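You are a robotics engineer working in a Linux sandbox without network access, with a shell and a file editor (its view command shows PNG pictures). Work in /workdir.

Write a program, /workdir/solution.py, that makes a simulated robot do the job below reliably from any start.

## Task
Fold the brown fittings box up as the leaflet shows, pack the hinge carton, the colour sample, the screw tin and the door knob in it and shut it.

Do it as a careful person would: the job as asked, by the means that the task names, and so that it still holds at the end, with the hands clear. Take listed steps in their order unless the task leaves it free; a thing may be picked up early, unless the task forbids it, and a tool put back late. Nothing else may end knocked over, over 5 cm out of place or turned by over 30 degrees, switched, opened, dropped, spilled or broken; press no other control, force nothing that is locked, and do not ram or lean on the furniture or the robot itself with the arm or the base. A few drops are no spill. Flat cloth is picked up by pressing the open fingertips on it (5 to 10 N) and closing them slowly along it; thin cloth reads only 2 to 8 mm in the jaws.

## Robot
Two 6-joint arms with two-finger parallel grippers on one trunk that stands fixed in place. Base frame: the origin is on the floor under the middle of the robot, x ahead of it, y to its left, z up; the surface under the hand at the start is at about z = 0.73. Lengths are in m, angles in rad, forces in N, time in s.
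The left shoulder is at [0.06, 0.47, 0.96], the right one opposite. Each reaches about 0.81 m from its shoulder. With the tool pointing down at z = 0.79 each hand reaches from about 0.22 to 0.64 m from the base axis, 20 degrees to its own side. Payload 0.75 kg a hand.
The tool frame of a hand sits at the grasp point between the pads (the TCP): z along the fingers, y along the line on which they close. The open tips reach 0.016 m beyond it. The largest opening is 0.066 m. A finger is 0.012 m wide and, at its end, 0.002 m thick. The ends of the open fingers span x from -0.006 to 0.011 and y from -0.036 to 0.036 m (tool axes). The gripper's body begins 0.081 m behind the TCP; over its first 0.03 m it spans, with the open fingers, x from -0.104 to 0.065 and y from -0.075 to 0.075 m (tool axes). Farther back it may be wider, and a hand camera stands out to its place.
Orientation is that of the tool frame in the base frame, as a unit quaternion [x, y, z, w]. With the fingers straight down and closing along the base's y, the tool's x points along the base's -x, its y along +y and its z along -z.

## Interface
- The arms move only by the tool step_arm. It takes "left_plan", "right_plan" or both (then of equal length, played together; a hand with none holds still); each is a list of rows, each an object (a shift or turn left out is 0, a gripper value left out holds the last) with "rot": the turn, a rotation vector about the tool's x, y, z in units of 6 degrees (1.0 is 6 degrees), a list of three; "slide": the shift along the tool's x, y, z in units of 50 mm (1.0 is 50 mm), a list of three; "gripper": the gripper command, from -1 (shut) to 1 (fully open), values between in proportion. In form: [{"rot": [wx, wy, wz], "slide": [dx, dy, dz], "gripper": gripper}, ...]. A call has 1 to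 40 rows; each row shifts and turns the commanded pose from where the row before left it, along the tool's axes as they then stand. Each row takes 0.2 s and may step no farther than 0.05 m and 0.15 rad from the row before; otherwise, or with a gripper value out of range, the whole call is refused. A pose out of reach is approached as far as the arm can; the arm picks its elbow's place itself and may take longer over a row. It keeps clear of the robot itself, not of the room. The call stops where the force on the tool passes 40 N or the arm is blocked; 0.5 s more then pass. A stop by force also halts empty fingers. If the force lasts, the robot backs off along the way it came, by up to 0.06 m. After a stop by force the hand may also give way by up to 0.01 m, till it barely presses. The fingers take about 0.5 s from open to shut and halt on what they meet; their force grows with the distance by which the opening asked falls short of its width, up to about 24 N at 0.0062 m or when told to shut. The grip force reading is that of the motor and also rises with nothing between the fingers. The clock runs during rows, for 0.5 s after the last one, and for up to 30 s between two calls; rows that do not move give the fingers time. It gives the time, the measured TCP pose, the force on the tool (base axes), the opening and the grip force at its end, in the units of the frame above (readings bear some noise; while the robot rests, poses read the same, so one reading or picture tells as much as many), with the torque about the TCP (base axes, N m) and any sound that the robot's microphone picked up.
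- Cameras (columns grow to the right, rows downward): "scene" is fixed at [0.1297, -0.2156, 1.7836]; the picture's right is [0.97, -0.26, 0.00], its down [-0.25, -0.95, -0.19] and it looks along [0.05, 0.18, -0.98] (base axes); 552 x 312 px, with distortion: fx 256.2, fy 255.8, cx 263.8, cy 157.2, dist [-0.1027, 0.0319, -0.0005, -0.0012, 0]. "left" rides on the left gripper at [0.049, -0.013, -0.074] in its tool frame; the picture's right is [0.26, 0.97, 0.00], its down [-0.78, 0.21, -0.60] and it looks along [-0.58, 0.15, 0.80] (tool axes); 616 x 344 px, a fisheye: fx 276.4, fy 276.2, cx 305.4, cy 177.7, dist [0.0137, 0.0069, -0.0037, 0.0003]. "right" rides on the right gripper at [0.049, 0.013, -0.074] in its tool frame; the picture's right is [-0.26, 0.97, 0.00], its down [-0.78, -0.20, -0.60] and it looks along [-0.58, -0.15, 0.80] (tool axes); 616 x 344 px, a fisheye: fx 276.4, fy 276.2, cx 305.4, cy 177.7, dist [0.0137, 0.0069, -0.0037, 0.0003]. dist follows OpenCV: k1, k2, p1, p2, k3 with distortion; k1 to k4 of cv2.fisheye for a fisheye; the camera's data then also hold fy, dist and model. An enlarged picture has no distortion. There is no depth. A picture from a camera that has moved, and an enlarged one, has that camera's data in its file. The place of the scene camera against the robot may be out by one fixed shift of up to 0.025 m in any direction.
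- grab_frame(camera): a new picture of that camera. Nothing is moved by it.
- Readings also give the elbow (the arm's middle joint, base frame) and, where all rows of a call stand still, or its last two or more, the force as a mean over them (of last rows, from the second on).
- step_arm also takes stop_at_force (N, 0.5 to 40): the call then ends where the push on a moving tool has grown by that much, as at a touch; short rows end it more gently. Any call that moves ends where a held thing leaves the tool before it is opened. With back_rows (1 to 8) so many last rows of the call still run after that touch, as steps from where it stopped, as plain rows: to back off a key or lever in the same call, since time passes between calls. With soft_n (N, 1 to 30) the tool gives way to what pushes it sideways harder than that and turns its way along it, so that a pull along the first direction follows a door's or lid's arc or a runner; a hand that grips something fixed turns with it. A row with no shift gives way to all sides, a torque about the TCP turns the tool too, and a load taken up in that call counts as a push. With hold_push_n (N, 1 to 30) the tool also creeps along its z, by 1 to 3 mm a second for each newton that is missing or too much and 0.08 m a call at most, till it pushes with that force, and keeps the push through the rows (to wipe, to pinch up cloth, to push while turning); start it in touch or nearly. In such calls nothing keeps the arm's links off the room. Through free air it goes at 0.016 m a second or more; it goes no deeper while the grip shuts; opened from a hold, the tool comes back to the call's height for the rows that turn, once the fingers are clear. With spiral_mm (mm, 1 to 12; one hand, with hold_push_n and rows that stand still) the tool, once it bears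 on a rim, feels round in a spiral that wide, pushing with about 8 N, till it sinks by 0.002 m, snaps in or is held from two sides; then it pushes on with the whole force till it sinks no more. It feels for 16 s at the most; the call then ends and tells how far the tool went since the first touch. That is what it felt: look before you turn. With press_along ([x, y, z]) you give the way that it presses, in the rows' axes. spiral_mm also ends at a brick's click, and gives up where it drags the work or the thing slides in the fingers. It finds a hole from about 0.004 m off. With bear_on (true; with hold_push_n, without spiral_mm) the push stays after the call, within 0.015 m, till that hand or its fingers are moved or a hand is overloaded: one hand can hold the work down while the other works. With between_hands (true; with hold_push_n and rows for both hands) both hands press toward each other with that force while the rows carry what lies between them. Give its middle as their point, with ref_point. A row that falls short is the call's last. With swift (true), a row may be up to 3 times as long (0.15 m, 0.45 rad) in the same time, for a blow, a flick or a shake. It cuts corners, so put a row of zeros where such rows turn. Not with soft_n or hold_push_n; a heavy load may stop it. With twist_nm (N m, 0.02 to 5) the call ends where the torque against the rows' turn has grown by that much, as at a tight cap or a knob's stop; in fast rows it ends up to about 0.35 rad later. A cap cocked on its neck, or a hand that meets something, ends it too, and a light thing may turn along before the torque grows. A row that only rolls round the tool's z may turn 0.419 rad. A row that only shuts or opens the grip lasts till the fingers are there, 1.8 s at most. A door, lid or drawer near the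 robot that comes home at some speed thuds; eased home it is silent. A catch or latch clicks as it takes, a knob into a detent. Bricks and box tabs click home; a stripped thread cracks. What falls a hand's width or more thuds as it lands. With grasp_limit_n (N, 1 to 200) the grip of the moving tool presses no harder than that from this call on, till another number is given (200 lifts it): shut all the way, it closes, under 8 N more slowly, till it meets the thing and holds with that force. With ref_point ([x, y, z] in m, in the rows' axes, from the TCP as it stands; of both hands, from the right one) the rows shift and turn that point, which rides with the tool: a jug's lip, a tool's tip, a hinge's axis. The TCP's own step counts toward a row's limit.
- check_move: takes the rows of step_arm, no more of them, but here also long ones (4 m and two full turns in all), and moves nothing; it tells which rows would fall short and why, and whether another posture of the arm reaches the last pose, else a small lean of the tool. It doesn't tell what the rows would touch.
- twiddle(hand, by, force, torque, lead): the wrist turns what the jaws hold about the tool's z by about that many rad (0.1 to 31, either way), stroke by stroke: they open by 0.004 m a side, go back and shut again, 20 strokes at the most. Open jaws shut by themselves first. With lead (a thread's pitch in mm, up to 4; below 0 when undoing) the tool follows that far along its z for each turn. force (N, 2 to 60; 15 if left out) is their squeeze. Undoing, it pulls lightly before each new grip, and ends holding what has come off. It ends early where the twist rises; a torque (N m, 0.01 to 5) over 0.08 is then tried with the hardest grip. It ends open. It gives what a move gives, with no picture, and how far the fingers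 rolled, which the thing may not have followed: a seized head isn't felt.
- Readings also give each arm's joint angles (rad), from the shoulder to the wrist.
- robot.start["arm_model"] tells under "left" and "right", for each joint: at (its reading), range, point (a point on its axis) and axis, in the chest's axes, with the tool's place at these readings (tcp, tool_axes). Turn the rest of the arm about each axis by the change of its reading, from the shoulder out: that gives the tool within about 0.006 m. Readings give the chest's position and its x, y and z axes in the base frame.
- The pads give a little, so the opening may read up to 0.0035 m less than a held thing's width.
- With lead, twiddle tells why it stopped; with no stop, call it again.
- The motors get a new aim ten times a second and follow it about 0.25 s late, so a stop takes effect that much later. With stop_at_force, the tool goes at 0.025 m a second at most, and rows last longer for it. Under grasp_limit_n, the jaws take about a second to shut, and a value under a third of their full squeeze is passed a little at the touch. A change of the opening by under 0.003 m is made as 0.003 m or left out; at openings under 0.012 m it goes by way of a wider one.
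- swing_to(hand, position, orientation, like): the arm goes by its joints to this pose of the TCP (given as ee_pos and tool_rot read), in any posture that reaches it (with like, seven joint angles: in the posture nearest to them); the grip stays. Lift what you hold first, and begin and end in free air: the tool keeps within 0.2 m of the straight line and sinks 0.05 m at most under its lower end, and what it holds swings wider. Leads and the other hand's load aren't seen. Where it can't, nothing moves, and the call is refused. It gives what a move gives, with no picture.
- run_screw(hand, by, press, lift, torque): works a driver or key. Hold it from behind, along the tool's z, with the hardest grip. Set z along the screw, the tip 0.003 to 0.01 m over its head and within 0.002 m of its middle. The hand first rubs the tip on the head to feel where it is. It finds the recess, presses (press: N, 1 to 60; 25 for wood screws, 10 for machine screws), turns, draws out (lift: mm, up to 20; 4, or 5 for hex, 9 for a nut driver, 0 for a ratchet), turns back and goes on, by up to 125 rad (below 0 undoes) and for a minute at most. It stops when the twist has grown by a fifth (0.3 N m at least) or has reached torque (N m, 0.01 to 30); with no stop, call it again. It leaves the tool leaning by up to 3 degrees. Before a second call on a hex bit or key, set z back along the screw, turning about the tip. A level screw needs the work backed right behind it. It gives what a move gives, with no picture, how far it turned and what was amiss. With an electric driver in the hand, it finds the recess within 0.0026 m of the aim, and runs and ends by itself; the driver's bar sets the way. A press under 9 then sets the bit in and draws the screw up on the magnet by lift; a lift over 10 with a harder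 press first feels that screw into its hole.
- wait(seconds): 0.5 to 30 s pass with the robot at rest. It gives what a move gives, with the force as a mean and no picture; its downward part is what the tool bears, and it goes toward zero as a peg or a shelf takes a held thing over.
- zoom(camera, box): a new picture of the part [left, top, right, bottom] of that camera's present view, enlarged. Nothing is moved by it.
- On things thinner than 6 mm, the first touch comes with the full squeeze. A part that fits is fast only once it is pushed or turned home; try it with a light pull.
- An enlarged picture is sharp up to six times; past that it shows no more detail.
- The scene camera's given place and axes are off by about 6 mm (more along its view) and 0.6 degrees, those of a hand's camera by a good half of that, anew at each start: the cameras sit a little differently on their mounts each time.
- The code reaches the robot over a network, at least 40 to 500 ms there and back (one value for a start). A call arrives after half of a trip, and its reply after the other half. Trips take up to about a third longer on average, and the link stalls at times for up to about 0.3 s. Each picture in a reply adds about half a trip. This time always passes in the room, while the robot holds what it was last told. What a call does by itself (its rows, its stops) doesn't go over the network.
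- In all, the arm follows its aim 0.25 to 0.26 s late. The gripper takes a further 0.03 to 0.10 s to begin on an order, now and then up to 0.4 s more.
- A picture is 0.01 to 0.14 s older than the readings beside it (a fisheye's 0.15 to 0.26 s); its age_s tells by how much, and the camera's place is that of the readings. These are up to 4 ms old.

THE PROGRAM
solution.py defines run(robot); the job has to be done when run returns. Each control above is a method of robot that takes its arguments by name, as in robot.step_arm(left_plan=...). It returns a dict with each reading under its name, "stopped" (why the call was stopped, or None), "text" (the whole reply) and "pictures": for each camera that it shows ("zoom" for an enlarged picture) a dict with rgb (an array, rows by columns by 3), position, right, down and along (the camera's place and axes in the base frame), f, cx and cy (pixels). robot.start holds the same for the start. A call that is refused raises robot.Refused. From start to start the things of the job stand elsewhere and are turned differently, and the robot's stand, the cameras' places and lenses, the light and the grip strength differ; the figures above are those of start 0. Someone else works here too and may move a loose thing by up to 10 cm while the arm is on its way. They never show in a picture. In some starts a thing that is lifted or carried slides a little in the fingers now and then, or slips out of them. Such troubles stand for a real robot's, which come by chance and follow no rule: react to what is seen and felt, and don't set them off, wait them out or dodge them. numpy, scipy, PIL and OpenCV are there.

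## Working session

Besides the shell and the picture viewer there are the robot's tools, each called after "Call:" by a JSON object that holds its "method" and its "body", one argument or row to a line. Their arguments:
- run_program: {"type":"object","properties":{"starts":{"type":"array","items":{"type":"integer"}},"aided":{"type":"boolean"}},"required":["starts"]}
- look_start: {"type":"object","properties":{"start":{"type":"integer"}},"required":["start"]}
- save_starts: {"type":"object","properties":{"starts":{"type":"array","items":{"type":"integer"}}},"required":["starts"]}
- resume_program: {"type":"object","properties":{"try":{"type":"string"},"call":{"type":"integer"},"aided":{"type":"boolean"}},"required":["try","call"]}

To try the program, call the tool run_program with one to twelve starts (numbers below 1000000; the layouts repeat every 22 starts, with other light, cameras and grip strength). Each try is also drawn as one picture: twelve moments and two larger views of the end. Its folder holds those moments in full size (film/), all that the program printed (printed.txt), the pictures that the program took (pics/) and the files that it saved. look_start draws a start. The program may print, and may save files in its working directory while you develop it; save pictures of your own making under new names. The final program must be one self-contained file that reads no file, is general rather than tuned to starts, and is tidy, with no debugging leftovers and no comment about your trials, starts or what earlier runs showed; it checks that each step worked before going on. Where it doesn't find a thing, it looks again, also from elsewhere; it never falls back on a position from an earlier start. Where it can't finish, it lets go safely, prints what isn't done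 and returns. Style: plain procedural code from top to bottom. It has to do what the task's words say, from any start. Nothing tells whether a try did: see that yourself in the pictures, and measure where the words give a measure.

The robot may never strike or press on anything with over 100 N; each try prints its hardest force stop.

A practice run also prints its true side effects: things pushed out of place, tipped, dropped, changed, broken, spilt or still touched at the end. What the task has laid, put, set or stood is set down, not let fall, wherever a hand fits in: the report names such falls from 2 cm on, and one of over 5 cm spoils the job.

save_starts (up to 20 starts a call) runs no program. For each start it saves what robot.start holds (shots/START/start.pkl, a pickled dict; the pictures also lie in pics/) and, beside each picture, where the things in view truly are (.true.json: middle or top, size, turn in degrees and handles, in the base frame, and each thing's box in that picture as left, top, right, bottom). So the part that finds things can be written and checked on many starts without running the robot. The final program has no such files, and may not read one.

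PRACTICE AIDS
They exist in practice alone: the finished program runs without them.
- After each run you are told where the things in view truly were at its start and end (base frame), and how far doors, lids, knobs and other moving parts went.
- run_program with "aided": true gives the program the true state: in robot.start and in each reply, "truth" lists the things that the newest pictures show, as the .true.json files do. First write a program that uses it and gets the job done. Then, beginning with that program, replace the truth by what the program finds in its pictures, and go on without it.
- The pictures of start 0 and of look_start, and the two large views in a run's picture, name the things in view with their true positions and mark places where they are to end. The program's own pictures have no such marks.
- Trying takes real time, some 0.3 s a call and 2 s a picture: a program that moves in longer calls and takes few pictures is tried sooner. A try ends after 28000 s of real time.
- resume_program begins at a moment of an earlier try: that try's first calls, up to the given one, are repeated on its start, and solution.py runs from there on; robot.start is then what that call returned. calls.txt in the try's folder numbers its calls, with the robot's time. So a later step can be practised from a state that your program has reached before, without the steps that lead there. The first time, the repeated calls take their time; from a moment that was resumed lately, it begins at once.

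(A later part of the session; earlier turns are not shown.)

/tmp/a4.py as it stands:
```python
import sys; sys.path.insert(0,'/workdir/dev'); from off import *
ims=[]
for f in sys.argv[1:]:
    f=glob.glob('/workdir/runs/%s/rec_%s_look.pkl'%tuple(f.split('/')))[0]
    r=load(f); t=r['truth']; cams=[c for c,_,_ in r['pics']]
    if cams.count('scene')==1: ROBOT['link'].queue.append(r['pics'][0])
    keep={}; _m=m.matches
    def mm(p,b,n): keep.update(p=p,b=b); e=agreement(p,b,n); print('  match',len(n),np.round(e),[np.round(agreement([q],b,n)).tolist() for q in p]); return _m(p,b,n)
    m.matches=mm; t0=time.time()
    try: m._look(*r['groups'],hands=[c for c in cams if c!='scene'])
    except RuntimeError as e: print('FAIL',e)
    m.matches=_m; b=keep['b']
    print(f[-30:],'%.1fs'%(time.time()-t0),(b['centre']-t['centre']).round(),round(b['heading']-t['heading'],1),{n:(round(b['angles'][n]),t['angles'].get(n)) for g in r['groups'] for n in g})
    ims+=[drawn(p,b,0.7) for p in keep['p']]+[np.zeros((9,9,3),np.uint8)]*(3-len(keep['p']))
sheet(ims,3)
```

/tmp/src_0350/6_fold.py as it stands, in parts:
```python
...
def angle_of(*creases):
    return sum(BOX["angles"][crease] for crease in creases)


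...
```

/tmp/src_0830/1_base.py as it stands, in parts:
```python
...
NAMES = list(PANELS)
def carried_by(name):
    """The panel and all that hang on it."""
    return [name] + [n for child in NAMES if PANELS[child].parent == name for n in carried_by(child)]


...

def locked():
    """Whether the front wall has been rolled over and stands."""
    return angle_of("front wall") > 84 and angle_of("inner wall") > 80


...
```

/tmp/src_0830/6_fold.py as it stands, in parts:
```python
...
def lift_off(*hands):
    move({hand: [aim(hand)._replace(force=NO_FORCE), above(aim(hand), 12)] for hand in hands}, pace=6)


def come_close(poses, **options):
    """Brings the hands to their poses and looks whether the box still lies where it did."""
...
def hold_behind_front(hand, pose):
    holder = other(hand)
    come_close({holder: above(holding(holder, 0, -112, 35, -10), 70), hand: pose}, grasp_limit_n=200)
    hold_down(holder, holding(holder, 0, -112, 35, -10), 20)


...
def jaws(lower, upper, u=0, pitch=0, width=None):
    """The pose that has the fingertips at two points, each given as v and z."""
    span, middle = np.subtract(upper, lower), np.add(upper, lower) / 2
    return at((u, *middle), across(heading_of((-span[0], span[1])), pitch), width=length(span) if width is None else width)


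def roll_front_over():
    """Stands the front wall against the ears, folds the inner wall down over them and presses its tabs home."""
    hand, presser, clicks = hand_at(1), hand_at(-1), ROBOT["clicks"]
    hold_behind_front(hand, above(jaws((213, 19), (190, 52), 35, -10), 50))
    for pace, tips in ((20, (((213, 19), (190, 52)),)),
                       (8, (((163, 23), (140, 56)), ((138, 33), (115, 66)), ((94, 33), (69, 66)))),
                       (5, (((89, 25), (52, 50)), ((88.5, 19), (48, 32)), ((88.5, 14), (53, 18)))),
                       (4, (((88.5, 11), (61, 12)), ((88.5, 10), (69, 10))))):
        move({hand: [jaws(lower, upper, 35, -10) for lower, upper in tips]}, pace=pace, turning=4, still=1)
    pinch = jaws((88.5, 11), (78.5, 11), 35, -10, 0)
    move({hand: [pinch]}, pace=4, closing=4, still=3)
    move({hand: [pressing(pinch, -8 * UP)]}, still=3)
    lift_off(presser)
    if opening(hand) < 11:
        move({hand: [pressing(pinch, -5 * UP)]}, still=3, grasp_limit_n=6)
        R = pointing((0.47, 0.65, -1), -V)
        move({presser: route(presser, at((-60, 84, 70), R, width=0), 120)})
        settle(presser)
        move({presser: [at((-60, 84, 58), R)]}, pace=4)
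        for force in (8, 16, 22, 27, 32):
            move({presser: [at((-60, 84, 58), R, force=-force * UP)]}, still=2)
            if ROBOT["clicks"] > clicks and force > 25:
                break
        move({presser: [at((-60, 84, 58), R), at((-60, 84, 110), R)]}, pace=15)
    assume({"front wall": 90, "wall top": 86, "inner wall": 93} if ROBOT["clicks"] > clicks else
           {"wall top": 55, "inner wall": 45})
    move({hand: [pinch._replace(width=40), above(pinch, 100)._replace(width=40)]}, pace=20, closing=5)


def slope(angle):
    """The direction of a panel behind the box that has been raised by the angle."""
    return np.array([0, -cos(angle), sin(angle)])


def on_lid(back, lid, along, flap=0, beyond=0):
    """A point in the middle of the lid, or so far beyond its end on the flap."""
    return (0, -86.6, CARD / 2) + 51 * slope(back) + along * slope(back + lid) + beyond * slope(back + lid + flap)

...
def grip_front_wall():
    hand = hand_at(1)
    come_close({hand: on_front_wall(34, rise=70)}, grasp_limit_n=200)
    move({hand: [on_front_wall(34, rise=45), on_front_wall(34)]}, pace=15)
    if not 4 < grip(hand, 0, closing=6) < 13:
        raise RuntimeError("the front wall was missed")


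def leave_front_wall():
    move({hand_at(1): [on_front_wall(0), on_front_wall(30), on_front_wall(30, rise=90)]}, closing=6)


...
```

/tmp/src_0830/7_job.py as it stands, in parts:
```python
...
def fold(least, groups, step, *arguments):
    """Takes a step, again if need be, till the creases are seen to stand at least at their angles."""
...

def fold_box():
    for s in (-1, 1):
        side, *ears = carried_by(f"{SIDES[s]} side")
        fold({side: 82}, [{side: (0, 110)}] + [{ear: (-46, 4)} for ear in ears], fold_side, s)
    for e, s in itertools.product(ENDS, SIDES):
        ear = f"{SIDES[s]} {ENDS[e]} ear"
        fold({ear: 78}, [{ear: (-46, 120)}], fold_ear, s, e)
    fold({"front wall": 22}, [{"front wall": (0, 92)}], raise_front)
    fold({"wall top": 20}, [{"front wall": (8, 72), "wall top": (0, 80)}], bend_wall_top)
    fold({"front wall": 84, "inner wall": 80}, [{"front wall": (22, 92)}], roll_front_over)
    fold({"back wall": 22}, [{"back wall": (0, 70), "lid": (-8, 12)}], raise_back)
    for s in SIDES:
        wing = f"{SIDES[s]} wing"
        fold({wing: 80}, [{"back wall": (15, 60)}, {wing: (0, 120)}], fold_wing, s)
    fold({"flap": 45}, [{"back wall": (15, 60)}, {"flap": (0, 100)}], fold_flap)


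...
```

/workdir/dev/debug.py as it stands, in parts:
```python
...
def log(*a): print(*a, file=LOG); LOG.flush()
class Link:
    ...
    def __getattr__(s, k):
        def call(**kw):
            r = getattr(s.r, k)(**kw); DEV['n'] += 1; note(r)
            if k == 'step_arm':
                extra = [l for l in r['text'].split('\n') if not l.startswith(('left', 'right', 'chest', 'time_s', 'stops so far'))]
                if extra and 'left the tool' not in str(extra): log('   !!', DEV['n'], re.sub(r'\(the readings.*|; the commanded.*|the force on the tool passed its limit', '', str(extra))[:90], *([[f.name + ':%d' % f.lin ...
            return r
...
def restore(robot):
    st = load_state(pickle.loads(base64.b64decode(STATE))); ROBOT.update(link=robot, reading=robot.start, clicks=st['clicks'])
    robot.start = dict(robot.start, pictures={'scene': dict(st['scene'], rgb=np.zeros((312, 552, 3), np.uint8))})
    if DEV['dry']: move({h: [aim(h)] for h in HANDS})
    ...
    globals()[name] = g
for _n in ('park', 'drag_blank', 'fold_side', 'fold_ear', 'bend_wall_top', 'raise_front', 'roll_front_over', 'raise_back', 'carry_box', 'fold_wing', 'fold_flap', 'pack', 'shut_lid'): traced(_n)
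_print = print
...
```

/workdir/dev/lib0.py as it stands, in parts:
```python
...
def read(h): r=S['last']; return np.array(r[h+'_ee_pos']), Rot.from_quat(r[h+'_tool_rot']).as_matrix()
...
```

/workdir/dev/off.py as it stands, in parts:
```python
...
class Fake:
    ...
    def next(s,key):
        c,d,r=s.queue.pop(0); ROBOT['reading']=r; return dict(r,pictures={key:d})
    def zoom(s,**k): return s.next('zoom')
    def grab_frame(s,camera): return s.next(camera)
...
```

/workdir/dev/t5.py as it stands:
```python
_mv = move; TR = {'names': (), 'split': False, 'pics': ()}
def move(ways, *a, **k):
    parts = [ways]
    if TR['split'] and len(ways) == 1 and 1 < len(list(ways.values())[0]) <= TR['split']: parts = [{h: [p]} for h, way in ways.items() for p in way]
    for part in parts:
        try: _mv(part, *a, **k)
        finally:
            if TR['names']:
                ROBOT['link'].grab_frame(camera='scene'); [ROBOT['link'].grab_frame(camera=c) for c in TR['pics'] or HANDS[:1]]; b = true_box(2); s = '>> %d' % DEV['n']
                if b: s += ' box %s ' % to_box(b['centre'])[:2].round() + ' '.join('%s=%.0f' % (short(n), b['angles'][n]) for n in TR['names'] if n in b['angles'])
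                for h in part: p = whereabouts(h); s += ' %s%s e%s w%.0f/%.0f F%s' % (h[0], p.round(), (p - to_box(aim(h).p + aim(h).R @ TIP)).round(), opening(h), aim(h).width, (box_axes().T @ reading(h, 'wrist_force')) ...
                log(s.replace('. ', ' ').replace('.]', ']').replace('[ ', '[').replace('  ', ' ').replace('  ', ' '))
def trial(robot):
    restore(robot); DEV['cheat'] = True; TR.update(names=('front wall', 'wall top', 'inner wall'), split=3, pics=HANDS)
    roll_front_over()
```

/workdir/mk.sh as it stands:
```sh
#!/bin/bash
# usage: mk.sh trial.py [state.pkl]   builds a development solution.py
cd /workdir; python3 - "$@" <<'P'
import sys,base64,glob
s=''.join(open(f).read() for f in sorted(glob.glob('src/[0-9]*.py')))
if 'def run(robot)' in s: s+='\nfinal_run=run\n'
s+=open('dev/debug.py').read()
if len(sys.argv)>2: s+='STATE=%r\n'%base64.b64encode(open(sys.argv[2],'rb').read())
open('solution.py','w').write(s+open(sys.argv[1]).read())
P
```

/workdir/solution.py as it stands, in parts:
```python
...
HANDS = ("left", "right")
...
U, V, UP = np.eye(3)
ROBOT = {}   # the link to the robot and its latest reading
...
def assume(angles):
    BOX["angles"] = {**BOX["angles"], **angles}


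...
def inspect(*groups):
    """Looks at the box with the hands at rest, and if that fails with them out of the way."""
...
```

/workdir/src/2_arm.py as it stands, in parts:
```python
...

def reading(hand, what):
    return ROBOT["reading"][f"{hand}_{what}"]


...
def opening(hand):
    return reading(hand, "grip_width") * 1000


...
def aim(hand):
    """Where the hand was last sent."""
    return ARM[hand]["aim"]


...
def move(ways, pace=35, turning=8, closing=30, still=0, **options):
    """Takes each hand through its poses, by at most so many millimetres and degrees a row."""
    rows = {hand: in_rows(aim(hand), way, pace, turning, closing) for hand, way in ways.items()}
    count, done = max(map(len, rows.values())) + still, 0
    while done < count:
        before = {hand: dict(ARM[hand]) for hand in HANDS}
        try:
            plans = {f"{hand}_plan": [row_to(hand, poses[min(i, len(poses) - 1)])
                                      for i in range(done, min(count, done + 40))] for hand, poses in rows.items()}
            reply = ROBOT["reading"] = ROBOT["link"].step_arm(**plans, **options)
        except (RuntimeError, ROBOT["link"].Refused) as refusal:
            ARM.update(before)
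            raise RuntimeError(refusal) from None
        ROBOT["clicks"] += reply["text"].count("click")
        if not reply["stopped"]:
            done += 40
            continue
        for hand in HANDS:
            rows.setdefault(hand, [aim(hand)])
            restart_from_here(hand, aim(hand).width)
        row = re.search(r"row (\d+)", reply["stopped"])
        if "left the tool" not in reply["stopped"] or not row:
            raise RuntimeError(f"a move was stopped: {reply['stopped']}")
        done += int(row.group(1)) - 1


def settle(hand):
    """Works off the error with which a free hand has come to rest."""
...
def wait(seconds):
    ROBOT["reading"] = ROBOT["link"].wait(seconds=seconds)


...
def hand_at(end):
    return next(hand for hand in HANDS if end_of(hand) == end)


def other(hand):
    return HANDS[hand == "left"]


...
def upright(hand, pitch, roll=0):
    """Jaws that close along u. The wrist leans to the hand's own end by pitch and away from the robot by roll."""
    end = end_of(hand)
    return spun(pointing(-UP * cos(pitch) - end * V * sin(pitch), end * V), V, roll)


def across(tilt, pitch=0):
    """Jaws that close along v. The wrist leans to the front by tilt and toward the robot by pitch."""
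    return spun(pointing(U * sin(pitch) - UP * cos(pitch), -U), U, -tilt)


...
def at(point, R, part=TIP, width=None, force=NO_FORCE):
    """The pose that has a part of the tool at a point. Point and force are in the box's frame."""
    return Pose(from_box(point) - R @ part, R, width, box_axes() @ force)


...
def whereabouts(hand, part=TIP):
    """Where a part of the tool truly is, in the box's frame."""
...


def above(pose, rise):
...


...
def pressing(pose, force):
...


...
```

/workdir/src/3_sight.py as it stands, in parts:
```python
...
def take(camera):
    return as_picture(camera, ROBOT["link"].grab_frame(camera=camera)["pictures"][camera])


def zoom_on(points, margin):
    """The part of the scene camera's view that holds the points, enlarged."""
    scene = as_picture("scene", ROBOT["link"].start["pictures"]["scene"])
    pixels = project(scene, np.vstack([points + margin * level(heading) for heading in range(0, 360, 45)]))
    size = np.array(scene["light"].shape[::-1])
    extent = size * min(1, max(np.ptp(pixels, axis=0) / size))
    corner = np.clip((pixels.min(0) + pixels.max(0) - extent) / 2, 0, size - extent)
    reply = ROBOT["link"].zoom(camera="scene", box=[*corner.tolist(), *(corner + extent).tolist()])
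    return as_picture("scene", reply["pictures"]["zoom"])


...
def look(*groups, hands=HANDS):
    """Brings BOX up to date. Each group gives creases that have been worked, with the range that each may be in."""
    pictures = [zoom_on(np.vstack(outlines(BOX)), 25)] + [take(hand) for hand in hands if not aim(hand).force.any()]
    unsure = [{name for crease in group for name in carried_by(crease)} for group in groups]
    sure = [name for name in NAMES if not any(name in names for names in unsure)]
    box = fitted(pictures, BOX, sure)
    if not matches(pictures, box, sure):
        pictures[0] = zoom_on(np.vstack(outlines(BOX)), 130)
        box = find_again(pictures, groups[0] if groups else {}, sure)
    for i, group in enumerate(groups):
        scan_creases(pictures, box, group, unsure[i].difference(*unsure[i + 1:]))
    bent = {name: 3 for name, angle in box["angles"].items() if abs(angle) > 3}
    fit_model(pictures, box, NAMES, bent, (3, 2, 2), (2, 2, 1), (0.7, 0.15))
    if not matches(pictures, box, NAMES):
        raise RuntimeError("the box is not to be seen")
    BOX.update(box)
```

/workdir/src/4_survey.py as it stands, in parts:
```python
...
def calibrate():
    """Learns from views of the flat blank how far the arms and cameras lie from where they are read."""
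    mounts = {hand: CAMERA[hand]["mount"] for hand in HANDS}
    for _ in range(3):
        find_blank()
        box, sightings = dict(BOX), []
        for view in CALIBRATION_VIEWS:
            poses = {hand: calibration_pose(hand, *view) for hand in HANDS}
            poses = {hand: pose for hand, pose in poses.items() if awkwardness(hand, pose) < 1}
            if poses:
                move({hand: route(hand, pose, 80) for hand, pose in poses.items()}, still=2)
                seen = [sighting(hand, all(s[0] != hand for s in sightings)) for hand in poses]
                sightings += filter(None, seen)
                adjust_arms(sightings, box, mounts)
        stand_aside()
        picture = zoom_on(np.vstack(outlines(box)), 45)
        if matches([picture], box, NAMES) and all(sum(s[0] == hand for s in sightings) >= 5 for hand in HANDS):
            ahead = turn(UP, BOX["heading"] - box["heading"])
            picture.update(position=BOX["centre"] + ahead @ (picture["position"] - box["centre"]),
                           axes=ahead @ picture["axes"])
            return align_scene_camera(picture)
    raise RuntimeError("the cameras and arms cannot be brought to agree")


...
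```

```bash
cd /workdir && python3 - <<'P'
s=open('src/2_arm.py').read()
s=s.replace('''def reading(hand, what):''','''def call(control, **arguments):
    """Works a control of the robot, and notes its readings and the clicks that it heard."""
    reply = getattr(ROBOT["link"], control)(**arguments)
    ROBOT["clicks"] += reply["text"].count("click")
    if "left_ee_pos" in reply:
        ROBOT["reading"] = reply
    return reply


def reading(hand, what):''')
s=s.replace('''reply = ROBOT["reading"] = ROBOT["link"].step_arm(**plans, **options)''','''reply = call("step_arm", **plans, **options)''')
s=s.replace('''        ROBOT["clicks"] += reply["text"].count("click")
        if not reply''','''        if not reply''')
s=s.replace('''    ROBOT["reading"] = ROBOT["link"].wait(seconds=seconds)''','''    call("wait", seconds=seconds)''')
open('src/2_arm.py','w').write(s)
s=open('src/3_sight.py').read()
s=s.replace('ROBOT["link"].grab_frame(camera=camera)','call("grab_frame", camera=camera)').replace('ROBOT["link"].zoom(camera="scene",','call("zoom", camera="scene",')
open('src/3_sight.py','w').write(s)

s=open('src/6_fold.py').read()
old=s[s.index('def roll_front_over'):s.index('def slope(')]
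new='''def roll_front_over():
    """Stands the front wall against the ears and folds the inner wall down over them."""
    hand = hand_at(1)
    hold_behind_front(hand, above(jaws((213, 19), (190, 52), 35, -10), 50))
    for pace, tips in ((20, (((213, 19), (190, 52)),)),
                       (8, (((163, 23), (140, 56)), ((138, 33), (115, 66)), ((94, 33), (69, 66)))),
                       (5, (((89, 25), (52, 50)), ((88.5, 19), (48, 32)), ((88.5, 14), (53, 18)))),
                       (4, (((88.5, 11), (61, 12)), ((88.5, 10), (69, 10))))):
        move({hand: [jaws(lower, upper, 35, -10) for lower, upper in tips]}, pace=pace, turning=4, still=1)
    for _ in range(5):  # rocking the jaws walks the tabs along the base
        move({hand: [at((35, 81, 14), across(12, -10), width=0)]}, turning=3, closing=4, still=2)
        move({hand: [at((35, 83, 13), across(0, -10))]}, turning=4, still=2)
        if opening(hand) < 11:
            break
    assume({"front wall": 90, "wall top": 72, "inner wall": 108} if opening(hand) < 11 else
           {"front wall": 52, "wall top": 55, "inner wall": 45})
    move({hand: [aim(hand)._replace(width=40), above(aim(hand), 100)._replace(width=40)]}, pace=20, closing=5)
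    lift_off(other(hand))


def press_tabs_home():
    """Presses on the wall top till the tabs of the inner wall have clicked into their slots."""
    hand, clicks = hand_at(1), ROBOT["clicks"]
    come_close({hand: at((0, 83, 120), upright(hand, 0), width=0)}, grasp_limit_n=200)
    pose = at((0, 83, 55), upright(hand, 0))
    move({hand: [above(pose, 10)]}, pace=15)
    settle(hand)
    for force in (3, 9, 15, 20, 25, 30):
        move({hand: [pressing(pose, -force * UP)]}, pace=4, still=2)
        if whereabouts(hand)[2] < 44 or ROBOT["clicks"] > clicks and force > 20:
            break
    if ROBOT["clicks"] > clicks:
        assume({"wall top": 88, "inner wall": 91})
    lift_off(hand)


'''
s=s.replace(old,new)
open('src/6_fold.py','w').write(s)
s=open('dev/debug.py').read()
s=s.replace("""            if k == 'step_arm':
""","""            if k != 'step_arm' and 'heard' in r['text']: log('   !! heard in', k)
            if k == 'step_arm':
""").replace("'roll_front_over', 'raise_back'","'roll_front_over', 'press_tabs_home', 'raise_back'").replace("if f.name not in ('move', 'g')","if f.name not in ('move', 'g', 'call')")
open('dev/debug.py','w').write(s)
s=open('dev/off.py').read()
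s=s.replace("return dict(r,pictures={key:d})","return dict(r,pictures={key:d},text='')"); open('dev/off.py','w').write(s)
P
head -12 dev/tr.py > dev/tr0.py; (cat dev/tr0.py; cat <<'P'
def trial(robot):
    restore(robot); TR.update(names=('front wall', 'wall top', 'inner wall'), split=0, pics=HANDS)
    roll_front_over(); TR['names'] = (); inspect({'front wall': (22, 92)}); TR.update(names=('front wall', 'wall top', 'inner wall'))
    if angle_of('front wall') > 84: press_tabs_home()
P
) > dev/t5.py; ./mk.sh dev/t5.py runs/071_start33/state_283.pkl; python3 -c "import ast;ast.parse(open('solution.py').read())"
```

```text
(no output)
```

Call:
{"method": "resume_program", "body": {
  "try": "071_start33",
  "call": 283,
  "aided": true
}}

```text
start 33: the program ran to its end; ended at 633 s after 106 calls; force stops 0; side effects: none; picture: runs/072_start33/film.png
truly, at the start (base frame, m): brown fittings box middle [0.319, -0.029, 0.731], turned 179.0 degrees; hinge carton middle [0.384, -0.436, 0.741], turned -152.0 degrees; brown fittings box inside top [0.319, -0.031, 0.733], turned 179.0 degrees; colour sample middle [0.27, -0.468, 0.739], turned 53.0 degrees; screw tin middle [0.638, 0.087, 0.74], turned -122.0 degrees; door knob middle [0.301, 0.352, 0.741], turned -16.0 degrees; brown fittings box left lid wing middle [0.423, -0.253, 0.731], turned to 0.0 degrees (shut 90.0, open 0.0); brown fittings box lid middle [0.316, -0.249, 0.731], turned to 0.0 degrees (shut 90.0, open 0.0); brown fittings box front wall middle [0.32, 0.083, 0.731], turned to -0.0 degrees (shut 90.0, open 0.0); brown fittings box wall top middle [0.32, 0.112, 0.731], turned to -0.0 degrees (shut 90.0, open 0.0); brown fittings box lid flap middle [0.315, -0.351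, 0.731], turned to 0.0 degrees (shut 90.0, open 0.0); brown fittings box left front ear middle [0.437, 0.082, 0.731], turned to -0.0 degrees (shut 90.0, open 0.0); brown fittings box inner wall middle [0.321, 0.14, 0.731], turned to -0.0 degrees (shut 90.0, open 0.0); brown fittings box left back ear middle [0.434, -0.142, 0.731], turned to 0.0 degrees (shut 90.0, open 0.0); brown fittings box back wall middle [0.317, -0.142, 0.731], turned to -0.0 degrees (shut 90.0, open 0.0); brown fittings box left side middle [0.436, -0.031, 0.731], turned to 0.0 degrees (shut 90.0, open 0.0)
truly, at the end (base frame, m): brown fittings box middle [0.399, 0.042, 0.732], turned -176.0 degrees; hinge carton middle [0.384, -0.436, 0.741], turned -152.0 degrees; brown fittings box inside top [0.399, 0.04, 0.733], turned -176.0 degrees; colour sample middle [0.27, -0.468, 0.739], turned 53.0 degrees; screw tin middle [0.638, 0.087, 0.74], turned -122.0 degrees; door knob middle [0.261, 0.349, 0.741], turned -27.0 degrees; brown fittings box wall top middle [0.393, 0.125, 0.784], turned to 70.3 degrees (shut 90.0, open 0.0); brown fittings box inner wall middle [0.393, 0.12, 0.76], turned to 105.5 degrees (shut 90.0, open 0.0); brown fittings box front wall middle [0.393, 0.128, 0.757], turned to 89.5 degrees (shut 90.0, open 0.0); brown fittings box left side middle [0.491, 0.049, 0.757], turned to 89.9 degrees (shut 90.0, open 0.0); brown fittings box right side middle [0.308, 0.035, 0.757], turned to 89.9 degrees (shut 90.0, open 0.0); brown fittings box lid middle [0.416, -0.177, 0.731], turned to 0.0 degrees (shut 90.0, open 0.0); brown fittings box lid flap middle [0.424, -0.279, 0.732], turned to 0.0 degrees (shut 90.0, open 0.0); brown fittings box right back ear middle [0.343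, -0.046, 0.757], turned to 89.4 degrees (shut 90.0, open 0.0); brown fittings box left back ear middle [0.469, -0.037, 0.757], turned to 89.0 degrees (shut 90.0, open 0.0); brown fittings box right lid wing middle [0.31, -0.188, 0.732], turned to 0.3 degrees (shut 90.0, open 0.0)
truly, parts that move: brown fittings box left lid wing turns from 90 (shut) to 0 (open) degrees: 0 at the start, 0 to 0.1 on the way, 0.1 at the end; brown fittings box lid turns from 90 (shut) to 0 (open) degrees: 0 at the start, 0 to 0.1 on the way, 0 at the end; brown fittings box front wall turns from 90 (shut) to 0 (open) degrees: -0 at the start, -0 to 90.5 on the way, 89.5 at the end; brown fittings box wall top turns from 90 (shut) to 0 (open) degrees: -0 at the start, -0 to 98.1 on the way, 70.3 at the end; brown fittings box lid flap turns from 90 (shut) to 0 (open) degrees: 0 at the start, 0 to 0 on the way, 0 at the end; brown fittings box left front ear turns from 90 (shut) to 0 (open) degrees: -0 at the start, -36.8 to 150.8 on the way, 89.6 at the end; brown fittings box inner wall turns from 90 (shut) to 0 (open) degrees: -0 at the start, -0 to 107 on the way, 105.5 at the end; brown fittings box left back ear turns from 90 (shut) to 0 (open) degrees: 0 at the start, -36.7 to 149.7 on the way, 89 at the end
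```

```bash
cd /workdir; cut -c1-150 $(ls -d runs/*|tail -1)/log.txt
```

```text
>> roll_front_over call 283 t563
>> 287 box [7 -0] fw=39 wt=32 iw=1 r[ -0 -114 76] e[-0 -2 -1] w0/0 F[1 1 2] l[33 200 84] e[-2 -1 -1] w40/40 F[1 1 1]
#290 t568 look box 392 41 94.3 err -6.9 0.0 0.3 
>> 294 box [7 -1] fw=39 wt=32 iw=1 r[ -3 -115 17] e[-3 -3 -0] w0/0 F[-3 -3 3]
>> 298 box [7 -1] fw=39 wt=32 iw=1 r[ -2 -115 5] e[-2 -3 -2] w0/0 F[0 3 17]
>> 302 box [7 -1] fw=39 wt=32 iw=1 l[33 200 36] e[-2 -1 0] w40/40 F[-4 1 4]
>> 306 box [7 -1] fw=90 wt=41 iw=2 l[38 86 51] e[3 5 2] w40/41 F[-5 6 3]
>> 310 box [8 -1] fw=90 wt=98 iw=36 l[40 70 24] e[5 -1 8] w36/36 F[-2 3 6]
>> 314 box [8 -1] fw=90 wt=97 iw=60 l[40 75 21] e[5 -4 11] w22/20 F[-3 5 8]
>> 318 box [7 -1] fw=89 wt=92 iw=69 l[39 78 22] e[4 -3 8] w18/0 F[8 -8 -1]
>> 322 box [7 -1] fw=89 wt=92 iw=70 l[39 78 24] e[4 -5 11] w18/0 F[-3 5 9]
>> 326 box [7 -1] fw=89 wt=80 iw=88 l[38 80 23] e[3 -1 9] w15/0 F[5 -2 2]
>> 330 box [7 -1] fw=89 wt=80 iw=88 l[38 79 22] e[3 -4 9] w15/0 F[-5 6 10]
>> 334 box [7 -1] fw=90 wt=69 iw=107 l[38 80 22] e[3 -1 8] w12/0 F[8 -6 0]
>> 338 box [7 -1] fw=90 wt=70 iw=107 l[38 82 21] e[3 -1 8] w10/0 F[-4 3 10]
>> 342 box [7 -1] fw=90 wt=70 iw=107 l[31 85 112] e[-4 2 -1] w40/40 F[1 -0 -4]
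>> 346 box [7 0] fw=90 wt=70 iw=107 r[ -1 -113 18] e[-1 -1 -1] w0/0 F[4 4 -4]
#350 t612 look box 392 42 94.3 err -7.1 -0.1 0.3 fw=91(89.7)
>> press_tabs_home call 350 t612
>> 354 box [7 -0] fw=90 wt=70 iw=107 l[-2 83 118] e[-2 -0 -2] w0/0 F[-4 5 0]
#357 t616 look box 392 42 94.3 err -6.5 0.1 0.3 
>> 361 box [7 -1] fw=90 wt=70 iw=107 l[0 83 68] e[0 -0 3] w0/0 F[1 -2 2]
>> 365 box [7 -1] fw=90 wt=70 iw=106 l[-1 85 54] e[-1 2 -1] w0/0 F[1 -1 7]
>> 369 box [7 -1] fw=90 wt=70 iw=106 l[-1 85 54] e[-1 2 -1] w0/0 F[-0 1 12]
>> 373 box [7 -1] fw=90 wt=70 iw=106 l[-1 85 54] e[-1 2 -1] w0/0 F[0 -1 12]
>> 377 box [7 -1] fw=90 wt=70 iw=106 l[-1 85 54] e[-1 2 -1] w0/0 F[1 -2 18]
>> 381 box [7 -1] fw=90 wt=70 iw=106 l[-1 85 54] e[-1 2 -1] w0/0 F[1 -0 22]
>> 385 box [7 -1] fw=90 wt=71 iw=105 l[-0 85 54] e[-0 2 -1] w0/0 F[5 -5 31]
>> 389 box [7 -1] fw=90 wt=70 iw=106 l[0 83 69] e[0 0 2] w0/0 F[2 -2 -3]
END t633 calls 389 cpu 2
```

```bash
cd /workdir && python3 - <<'P'
s=open('src/6_fold.py').read()
old=s[s.index('    for pace, tips in ((20, (((213'):s.index('    assume({"front wall": 90, "wall top": 72')]
new='''    move({hand: [jaws((213, 19), (190, 52), 35, -10)]}, pace=20)
    for down, tips in ((0, (((163, 23), (140, 56)), ((138, 33), (115, 66)), ((94, 33), (69, 66)), ((89, 25), (52, 50)))),
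                       (6, (((89, 19), (48, 32)), ((89, 13), (53, 17)), ((89, 11), (61, 12))))):
        move({hand: [pressing(jaws(*pair, 35, -10), -down * UP) for pair in tips]}, pace=8 - down / 2, turning=4, still=1)
    for _ in range(7):  # rocking the jaws walks the tabs along the base
        before = opening(hand)
        move({hand: [at((35, 82, 12), across(min(12, before - 5), -10), width=0)]}, turning=3, closing=4, still=2)
        move({hand: [at((35, 83, 11), across(0, -10))]}, turning=4, still=2)
        if before - 0.4 < opening(hand) < 11:
            break
'''
s=s.replace(old,new)
s=s.replace('''    if ROBOT["clicks"] > clicks:
        assume({"wall top": 88, "inner wall": 91})
    lift_off(hand)
''','''    lift_off(hand)
    if ROBOT["clicks"] > clicks:
        assume({"wall top": 88, "inner wall": 91})
    else:
        grip_front_wall()
        leave_front_wall()
''')
open('src/6_fold.py','w').write(s)
s=open('src/7_job.py').read()
s=s.replace('''    fold({"front wall": 84, "inner wall": 80}, [{"front wall": (22, 92)}], roll_front_over)
''','''    for _ in range(3):
        fold({"front wall": 84}, [{"front wall": (22, 92)}], roll_front_over)
        fold({"wall top": 82}, [{"front wall": (22, 92)}], press_tabs_home)
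''')
open('src/7_job.py','w').write(s)
P
./mk.sh dev/t5.py runs/071_start33/state_283.pkl
```

```text
(no output)
```

Call:
{"method": "resume_program", "body": {
  "try": "071_start33",
  "call": 283,
  "aided": true
}}

```text
start 33: the program ran to its end; ended at 607 s after 55 calls; force stops 0; side effects: none; picture: runs/073_start33/film.png
truly, at the start (base frame, m): brown fittings box middle [0.319, -0.029, 0.731], turned 179.0 degrees; hinge carton middle [0.384, -0.436, 0.741], turned -152.0 degrees; brown fittings box inside top [0.319, -0.031, 0.733], turned 179.0 degrees; colour sample middle [0.27, -0.468, 0.739], turned 53.0 degrees; screw tin middle [0.638, 0.087, 0.74], turned -122.0 degrees; door knob middle [0.301, 0.352, 0.741], turned -16.0 degrees; brown fittings box left lid wing middle [0.423, -0.253, 0.731], turned to 0.0 degrees (shut 90.0, open 0.0); brown fittings box lid middle [0.316, -0.249, 0.731], turned to 0.0 degrees (shut 90.0, open 0.0); brown fittings box front wall middle [0.32, 0.083, 0.731], turned to -0.0 degrees (shut 90.0, open 0.0); brown fittings box wall top middle [0.32, 0.112, 0.731], turned to -0.0 degrees (shut 90.0, open 0.0); brown fittings box lid flap middle [0.315, -0.351, 0.731], turned to 0.0 degrees (shut 90.0, open 0.0); brown fittings box left front ear middle [0.437, 0.082, 0.731], turned to -0.0 degrees (shut 90.0, open 0.0); brown fittings box inner wall middle [0.321, 0.14, 0.731], turned to -0.0 degrees (shut 90.0, open 0.0); brown fittings box left back ear middle [0.434, -0.142, 0.731], turned to 0.0 degrees (shut 90.0, open 0.0); brown fittings box back wall middle [0.317, -0.142, 0.731], turned to -0.0 degrees (shut 90.0, open 0.0); brown fittings box left side middle [0.436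, -0.031, 0.731], turned to 0.0 degrees (shut 90.0, open 0.0)
truly, at the end (base frame, m): brown fittings box middle [0.399, 0.041, 0.732], turned -176.0 degrees; hinge carton middle [0.384, -0.436, 0.741], turned -152.0 degrees; brown fittings box inside top [0.399, 0.039, 0.733], turned -176.0 degrees; colour sample middle [0.27, -0.468, 0.739], turned 53.0 degrees; screw tin middle [0.638, 0.087, 0.74], turned -122.0 degrees; door knob middle [0.261, 0.349, 0.741], turned -27.0 degrees; brown fittings box lid middle [0.415, -0.178, 0.731], turned to 0.0 degrees (shut 90.0, open 0.0); brown fittings box lid flap middle [0.423, -0.28, 0.732], turned to 0.0 degrees (shut 90.0, open 0.0); brown fittings box right lid wing middle [0.309, -0.189, 0.732], turned to 0.3 degrees (shut 90.0, open 0.0); brown fittings box wall top middle [0.393, 0.124, 0.783], turned to 76.0 degrees (shut 90.0, open 0.0); brown fittings box front wall middle [0.393, 0.127, 0.757], turned to 89.6 degrees (shut 90.0, open 0.0); brown fittings box left lid wing middle [0.522, -0.173, 0.732], turned to 0.1 degrees (shut 90.0, open 0.0); brown fittings box back wall middle [0.407, -0.071, 0.732], turned to -0.0 degrees (shut 90.0, open 0.0); brown fittings box inner wall middle [0.393, 0.12, 0.759], turned to 103.0 degrees (shut 90.0, open 0.0); brown fittings box right back ear middle [0.342, -0.047, 0.757], turned to 89.4 degrees (shut 90.0, open 0.0); brown fittings box left back ear middle [0.468, -0.038, 0.757], turned to 89.0 degrees (shut 90.0, open 0.0)
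truly, parts that move: brown fittings box left lid wing turns from 90 (shut) to 0 (open) degrees: 0 at the start, 0 to 0.1 on the way, 0.1 at the end; brown fittings box lid turns from 90 (shut) to 0 (open) degrees: 0 at the start, 0 to 0.1 on the way, 0 at the end; brown fittings box front wall turns from 90 (shut) to 0 (open) degrees: -0 at the start, -0 to 90.5 on the way, 89.6 at the end; brown fittings box wall top turns from 90 (shut) to 0 (open) degrees: -0 at the start, -0 to 97.8 on the way, 76 at the end; brown fittings box lid flap turns from 90 (shut) to 0 (open) degrees: 0 at the start, 0 to 0 on the way, 0 at the end; brown fittings box left front ear turns from 90 (shut) to 0 (open) degrees: -0 at the start, -0 to 90.1 on the way, 89.6 at the end; brown fittings box inner wall turns from 90 (shut) to 0 (open) degrees: -0 at the start, -0 to 109.5 on the way, 103 at the end; brown fittings box left back ear turns from 90 (shut) to 0 (open) degrees: 0 at the start, 0 to 89 on the way, 89 at the end
```

```bash
cd /workdir; tail -n +6 $(ls -d runs/*|tail -1)/log.txt | cut -c1-150
```

```text
>> 302 box [7 -0] fw=39 wt=32 iw=1 l[32 201 36] e[-3 -1 1] w40/40 F[-4 1 4]
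>> 306 box [7 -0] fw=90 wt=77 iw=8 l[41 77 43] e[6 7 6] w44/45 F[-4 7 6]
>> 310 box [7 -0] fw=90 wt=98 iw=59 l[32 74 10] e[-3 -1 -1] w28/28 F[-3 2 4]
>> 314 box [7 -0] fw=89 wt=70 iw=104 l[33 80 12] e[-2 -2 -0] w13/0 F[7 -9 -5]
>> 318 box [7 -0] fw=90 wt=71 iw=109 l[32 82 14] e[-3 -1 3] w8/0 F[-4 3 2]
>> 322 box [7 -0] fw=90 wt=71 iw=110 l[32 82 12] e[-3 -0 -0] w9/0 F[6 -7 -4]
>> 326 box [7 -0] fw=90 wt=74 iw=106 l[32 82 13] e[-3 -1 2] w8/0 F[-5 5 0]
>> 330 box [7 -0] fw=90 wt=76 iw=103 l[32 82 113] e[-3 -1 2] w40/40 F[-0 -1 -4]
>> 334 box [7 -0] fw=90 wt=76 iw=103 r[ -3 -114 15] e[-3 -2 -4] w0/0 F[2 1 -4]
#338 t606 look box 392 42 94.2 err -7.2 0.6 0.2 fw=80(89.6) iw=108(103.0)
END t606 calls 338 cpu 1
```

```bash
cd /workdir && python3 /tmp/a4.py 073_start33/002
```

```text
  match 12 [198. 361.] [[111.0, 198.0], [34.0, 58.0], [53.0, 104.0]]
  match 15 [263. 493.] [[135.0, 248.0], [57.0, 92.0], [70.0, 153.0]]
s/073_start33/rec_002_look.pkl 0.4s [-7.  1.  0.] 360.2 {'front wall': (80, 89.6)}
```

View /workdir/view/a.png

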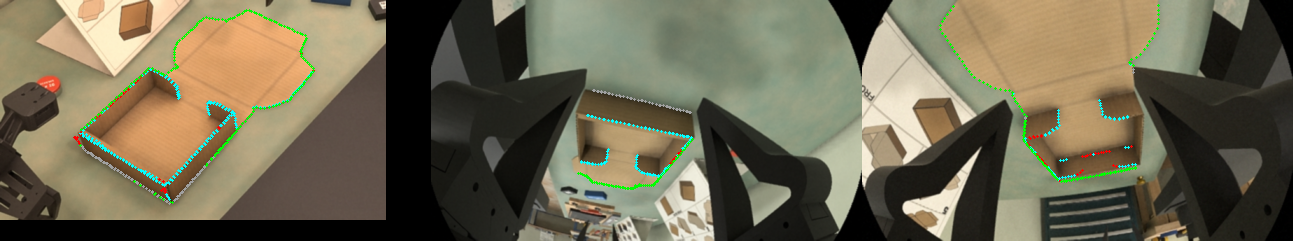

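```bash
cd /workdir && python3 - <<'P'
s=open('src/1_base.py').read()
s=s.replace('''def locked():
    """Whether the front wall has been rolled over and stands."""
    return angle_of("front wall") > 84 and angle_of("inner wall") > 80
''','''def is_tray():
    """Whether the front wall has been rolled over and stands, which holds the sides and ears square."""
    return angle_of("front wall") > 72 and angle_of("inner wall") > 80
''')
open('src/1_base.py','w').write(s)
for f in ('src/5_handle.py','src/7_job.py'):
    s=open(f).read().replace('locked()','is_tray()'); open(f,'w').write(s)
s=open('src/3_sight.py').read()
s=s.replace('''    bent = {name: 3 for name, angle in box["angles"].items() if abs(angle) > 3}
''','''    loose = carried_by("back wall") if is_tray() else NAMES[1:]
    bent = {name: 3 for name in loose if abs(box["angles"][name]) > 3}
''')
open('src/3_sight.py','w').write(s)
s=open('src/6_fold.py').read()
s=s.replace('''    hand, clicks = hand_at(1), ROBOT["clicks"]
    come_close({hand: at((0, 83, 120)''','''    hand, clicks = hand_at(1), ROBOT["clicks"]
    assume(dict.fromkeys(["front wall", *carried_by("far side"), *carried_by("near side")], 90))
    come_close({hand: at((0, 83, 120)''')
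open('src/6_fold.py','w').write(s)
s=open('src/7_job.py').read()
s=s.replace('''    for _ in range(3):
        fold({"front wall": 84}, [{"front wall": (22, 92)}], roll_front_over)
        fold({"wall top": 82}, [{"front wall": (22, 92)}], press_tabs_home)
''','''    fold({"wall top": 82}, [{"front wall": (22, 92)}], lock_front)
    assume({"front wall": 90})
''')
s=s.replace('''def fold_box():''','''def lock_front():
    (press_tabs_home if is_tray() else roll_front_over)()


def fold_box():''')
open('src/7_job.py','w').write(s)
P
sed -i "s/if angle_of('front wall') > 84: press/if is_tray(): press/" dev/t5.py; ./mk.sh dev/t5.py runs/071_start33/state_283.pkl
```

```text
(no output)
```

Call:
{"method": "resume_program", "body": {
  "try": "071_start33",
  "call": 283,
  "aided": true
}}

```text
start 33: the program ran to its end; ended at 645 s after 125 calls; force stops 0; side effects: none; picture: runs/074_start33/film.png
truly, at the start (base frame, m): brown fittings box middle [0.319, -0.029, 0.731], turned 179.0 degrees; hinge carton middle [0.384, -0.436, 0.741], turned -152.0 degrees; brown fittings box inside top [0.319, -0.031, 0.733], turned 179.0 degrees; colour sample middle [0.27, -0.468, 0.739], turned 53.0 degrees; screw tin middle [0.638, 0.087, 0.74], turned -122.0 degrees; door knob middle [0.301, 0.352, 0.741], turned -16.0 degrees; brown fittings box left lid wing middle [0.423, -0.253, 0.731], turned to 0.0 degrees (shut 90.0, open 0.0); brown fittings box lid middle [0.316, -0.249, 0.731], turned to 0.0 degrees (shut 90.0, open 0.0); brown fittings box front wall middle [0.32, 0.083, 0.731], turned to -0.0 degrees (shut 90.0, open 0.0); brown fittings box wall top middle [0.32, 0.112, 0.731], turned to -0.0 degrees (shut 90.0, open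 0.0); brown fittings box lid flap middle [0.315, -0.351, 0.731], turned to 0.0 degrees (shut 90.0, open 0.0); brown fittings box left front ear middle [0.437, 0.082, 0.731], turned to -0.0 degrees (shut 90.0, open 0.0); brown fittings box inner wall middle [0.321, 0.14, 0.731], turned to -0.0 degrees (shut 90.0, open 0.0); brown fittings box left back ear middle [0.434, -0.142, 0.731], turned to 0.0 degrees (shut 90.0, open 0.0); brown fittings box back wall middle [0.317, -0.142, 0.731], turned to -0.0 degrees (shut 90.0, open 0.0); brown fittings box left side middle [0.436, -0.031, 0.731], turned to 0.0 degrees (shut 90.0, open 0.0)
truly, at the end (base frame, m): brown fittings box middle [0.4, 0.04, 0.732], turned -176.0 degrees; hinge carton middle [0.384, -0.436, 0.741], turned -152.0 degrees; brown fittings box inside top [0.4, 0.038, 0.733], turned -176.0 degrees; colour sample middle [0.27, -0.468, 0.739], turned 53.0 degrees; screw tin middle [0.638, 0.087, 0.74], turned -122.0 degrees; door knob middle [0.261, 0.349, 0.741], turned -27.0 degrees; brown fittings box wall top middle [0.394, 0.123, 0.783], turned to 88.8 degrees (shut 90.0, open 0.0); brown fittings box inner wall middle [0.395, 0.119, 0.758], turned to 90.4 degrees (shut 90.0, open 0.0); brown fittings box front wall middle [0.394, 0.126, 0.757], turned to 89.4 degrees (shut 90.0, open 0.0); brown fittings box right side middle [0.309, 0.033, 0.757], turned to 89.9 degrees (shut 90.0, open 0.0); brown fittings box left side middle [0.491, 0.046, 0.757], turned to 89.9 degrees (shut 90.0, open 0.0); brown fittings box lid middle [0.415, -0.179, 0.731], turned to 0.1 degrees (shut 90.0, open 0.0); brown fittings box lid flap middle [0.422, -0.281, 0.732], turned to 0.0 degrees (shut 90.0, open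 0.0); brown fittings box right lid wing middle [0.309, -0.19, 0.732], turned to 0.3 degrees (shut 90.0, open 0.0); brown fittings box right back ear middle [0.343, -0.048, 0.757], turned to 89.4 degrees (shut 90.0, open 0.0); brown fittings box left back ear middle [0.469, -0.04, 0.757], turned to 88.9 degrees (shut 90.0, open 0.0)
truly, parts that move: brown fittings box left lid wing turns from 90 (shut) to 0 (open) degrees: 0 at the start, 0 to 0.1 on the way, 0.1 at the end; brown fittings box lid turns from 90 (shut) to 0 (open) degrees: 0 at the start, 0 to 0.1 on the way, 0.1 at the end; brown fittings box front wall turns from 90 (shut) to 0 (open) degrees: -0 at the start, -0 to 90.5 on the way, 89.4 at the end; brown fittings box wall top turns from 90 (shut) to 0 (open) degrees: -0 at the start, -0 to 97.8 on the way, 88.8 at the end; brown fittings box lid flap turns from 90 (shut) to 0 (open) degrees: 0 at the start, 0 to 0 on the way, 0 at the end; brown fittings box left front ear turns from 90 (shut) to 0 (open) degrees: -0 at the start, -0 to 90.2 on the way, 89.6 at the end; brown fittings box inner wall turns from 90 (shut) to 0 (open) degrees: -0 at the start, -0 to 109.5 on the way, 90.4 at the end; brown fittings box left back ear turns from 90 (shut) to 0 (open) degrees: 0 at the start, 0 to 89 on the way, 88.9 at the end
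```

```bash
cd /workdir; tail -n +8 $(ls -d runs/*|tail -1)/log.txt | cut -c1-150
```

```text
>> 310 box [8 -1] fw=90 wt=98 iw=59 l[33 74 11] e[-2 -1 -0] w28/28 F[-4 3 5]
>> 314 box [8 -1] fw=90 wt=70 iw=104 l[32 80 12] e[-3 -2 0] w13/0 F[5 -6 -6]
>> 318 box [8 -2] fw=90 wt=71 iw=109 l[32 81 14] e[-3 -2 3] w9/0 F[-3 3 1]
>> 322 box [8 -1] fw=90 wt=71 iw=110 l[32 81 13] e[-3 -1 1] w9/0 F[6 -8 -4]
>> 326 box [8 -1] fw=90 wt=75 iw=106 l[32 82 13] e[-3 -1 2] w8/0 F[-6 4 1]
>> 330 box [8 -1] fw=90 wt=76 iw=103 l[33 83 112] e[-2 0 1] w40/40 F[1 -1 -4]
>> 334 box [8 -1] fw=90 wt=76 iw=103 r[ -1 -114 17] e[-1 -2 -2] w0/0 F[3 2 -5]
#338 t606 look box 393 41 94.1 err -7.4 -0.1 0.1 fw=90(89.6) wt=72(76.3) iw=108(102.7)
>> press_tabs_home call 338 t606
>> 342 box [7 -0] fw=90 wt=76 iw=103 l[-1 85 121] e[-1 2 1] w0/0 F[-4 5 -1]
#345 t610 look box 394 41 94.0 err -6.2 -0.1 -0.0 wt=72(76.3) iw=108(102.7)
>> 349 box [6 -0] fw=90 wt=76 iw=103 l[1 86 67] e[1 3 2] w0/0 F[0 -1 2]
>> 353 box [6 -0] fw=90 wt=76 iw=103 l[-0 86 62] e[-0 3 -3] w0/0 F[-3 4 1]
>> 357 box [6 -0] fw=90 wt=76 iw=103 l[-3 83 63] e[-3 0 -2] w0/0 F[-3 5 0]
>> 361 box [6 -0] fw=90 wt=76 iw=103 l[-1 82 66] e[-1 -1 1] w0/0 F[-4 4 0]
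>> 365 box [6 -0] fw=90 wt=80 iw=99 l[-0 81 55] e[-0 -2 0] w0/0 F[1 -0 5]
>> 369 box [6 -0] fw=90 wt=81 iw=98 l[-1 80 55] e[-1 -3 -0] w0/0 F[-1 1 13]
>> 373 box [6 -0] fw=90 wt=82 iw=98 l[-1 80 55] e[-1 -3 -0] w0/0 F[-1 1 13]
>> 377 box [6 -0] fw=90 wt=85 iw=94 l[-1 80 54] e[-1 -3 -1] w0/0 F[-0 1 17]
>> 381 box [6 -0] fw=89 wt=90 iw=90 l[-1 80 53] e[-1 -3 -2] w0/0 F[1 -0 22]
>> 385 box [6 -0] fw=89 wt=90 iw=89 l[-1 80 53] e[-1 -3 -2] w0/0 F[2 -2 28]
>> 389 box [6 -0] fw=89 wt=90 iw=89 l[-1 80 68] e[-1 -3 1] w0/0 F[0 1 -4]
>> 393 box [6 -0] fw=89 wt=90 iw=89 l[-1 78 89] e[-1 -5 3] w34/34 F[1 -2 2]
#396 t635 look box 393 41 94.0 err -6.9 0.2 -0.0 wt=72(89.9) iw=108(89.3)
>> 400 box [7 -1] fw=89 wt=90 iw=89 l[-2 80 20] e[-2 -3 4] w34/34 F[1 -1 1]
>> 404 box [7 -2] fw=90 wt=90 iw=91 l[-2 81 17] e[-2 -2 1] w9/0 F[1 -0 3]
>> 408 box [7 -2] fw=89 wt=89 iw=90 l[-2 80 108] e[-2 -3 2] w30/30 F[1 0 -3]
END t644 calls 408 cpu 2
```

```bash
cd /workdir && python3 - <<'P'
s=open('src/6_fold.py').read()
old=s[s.index('def press_tabs_home'):s.index('def slope(')]
new='''def press_tabs_home():
    """Presses on the wall top till the tabs of the inner wall have clicked into their slots."""
    hand = hand_at(1)
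    assume(dict.fromkeys(["front wall", *carried_by("far side"), *carried_by("near side")], 90))
    come_close({hand: at((0, 83, 120), upright(hand, 0), width=0)}, grasp_limit_n=200)
    pose = at((0, 83, 54), upright(hand, 0))
    move({hand: [above(pose, 10)]}, pace=15)
    settle(hand)
    move({hand: [pressing(pose, -force * UP) for force in range(2, 29, 2)]}, pace=4, still=4)
    lift_off(hand)
    if ROBOT["clicks"]:
        assume({"wall top": 88, "inner wall": 91})
    else:
        grip_front_wall()
        leave_front_wall()


'''
open('src/6_fold.py','w').write(s.replace(old,new))
P
(cat dev/tr0.py; cat <<'P'
def trial(robot):
    restore(robot); roll_front_over(); inspect({'front wall': (22, 92)}); press_tabs_home(); inspect(); r=robot.wait(seconds=0.5); log([k for k in r if not k.startswith(('left','right'))])
P
) > dev/t5.py; ./mk.sh dev/t5.py runs/071_start33/state_283.pkl
```

```text
(no output)
```

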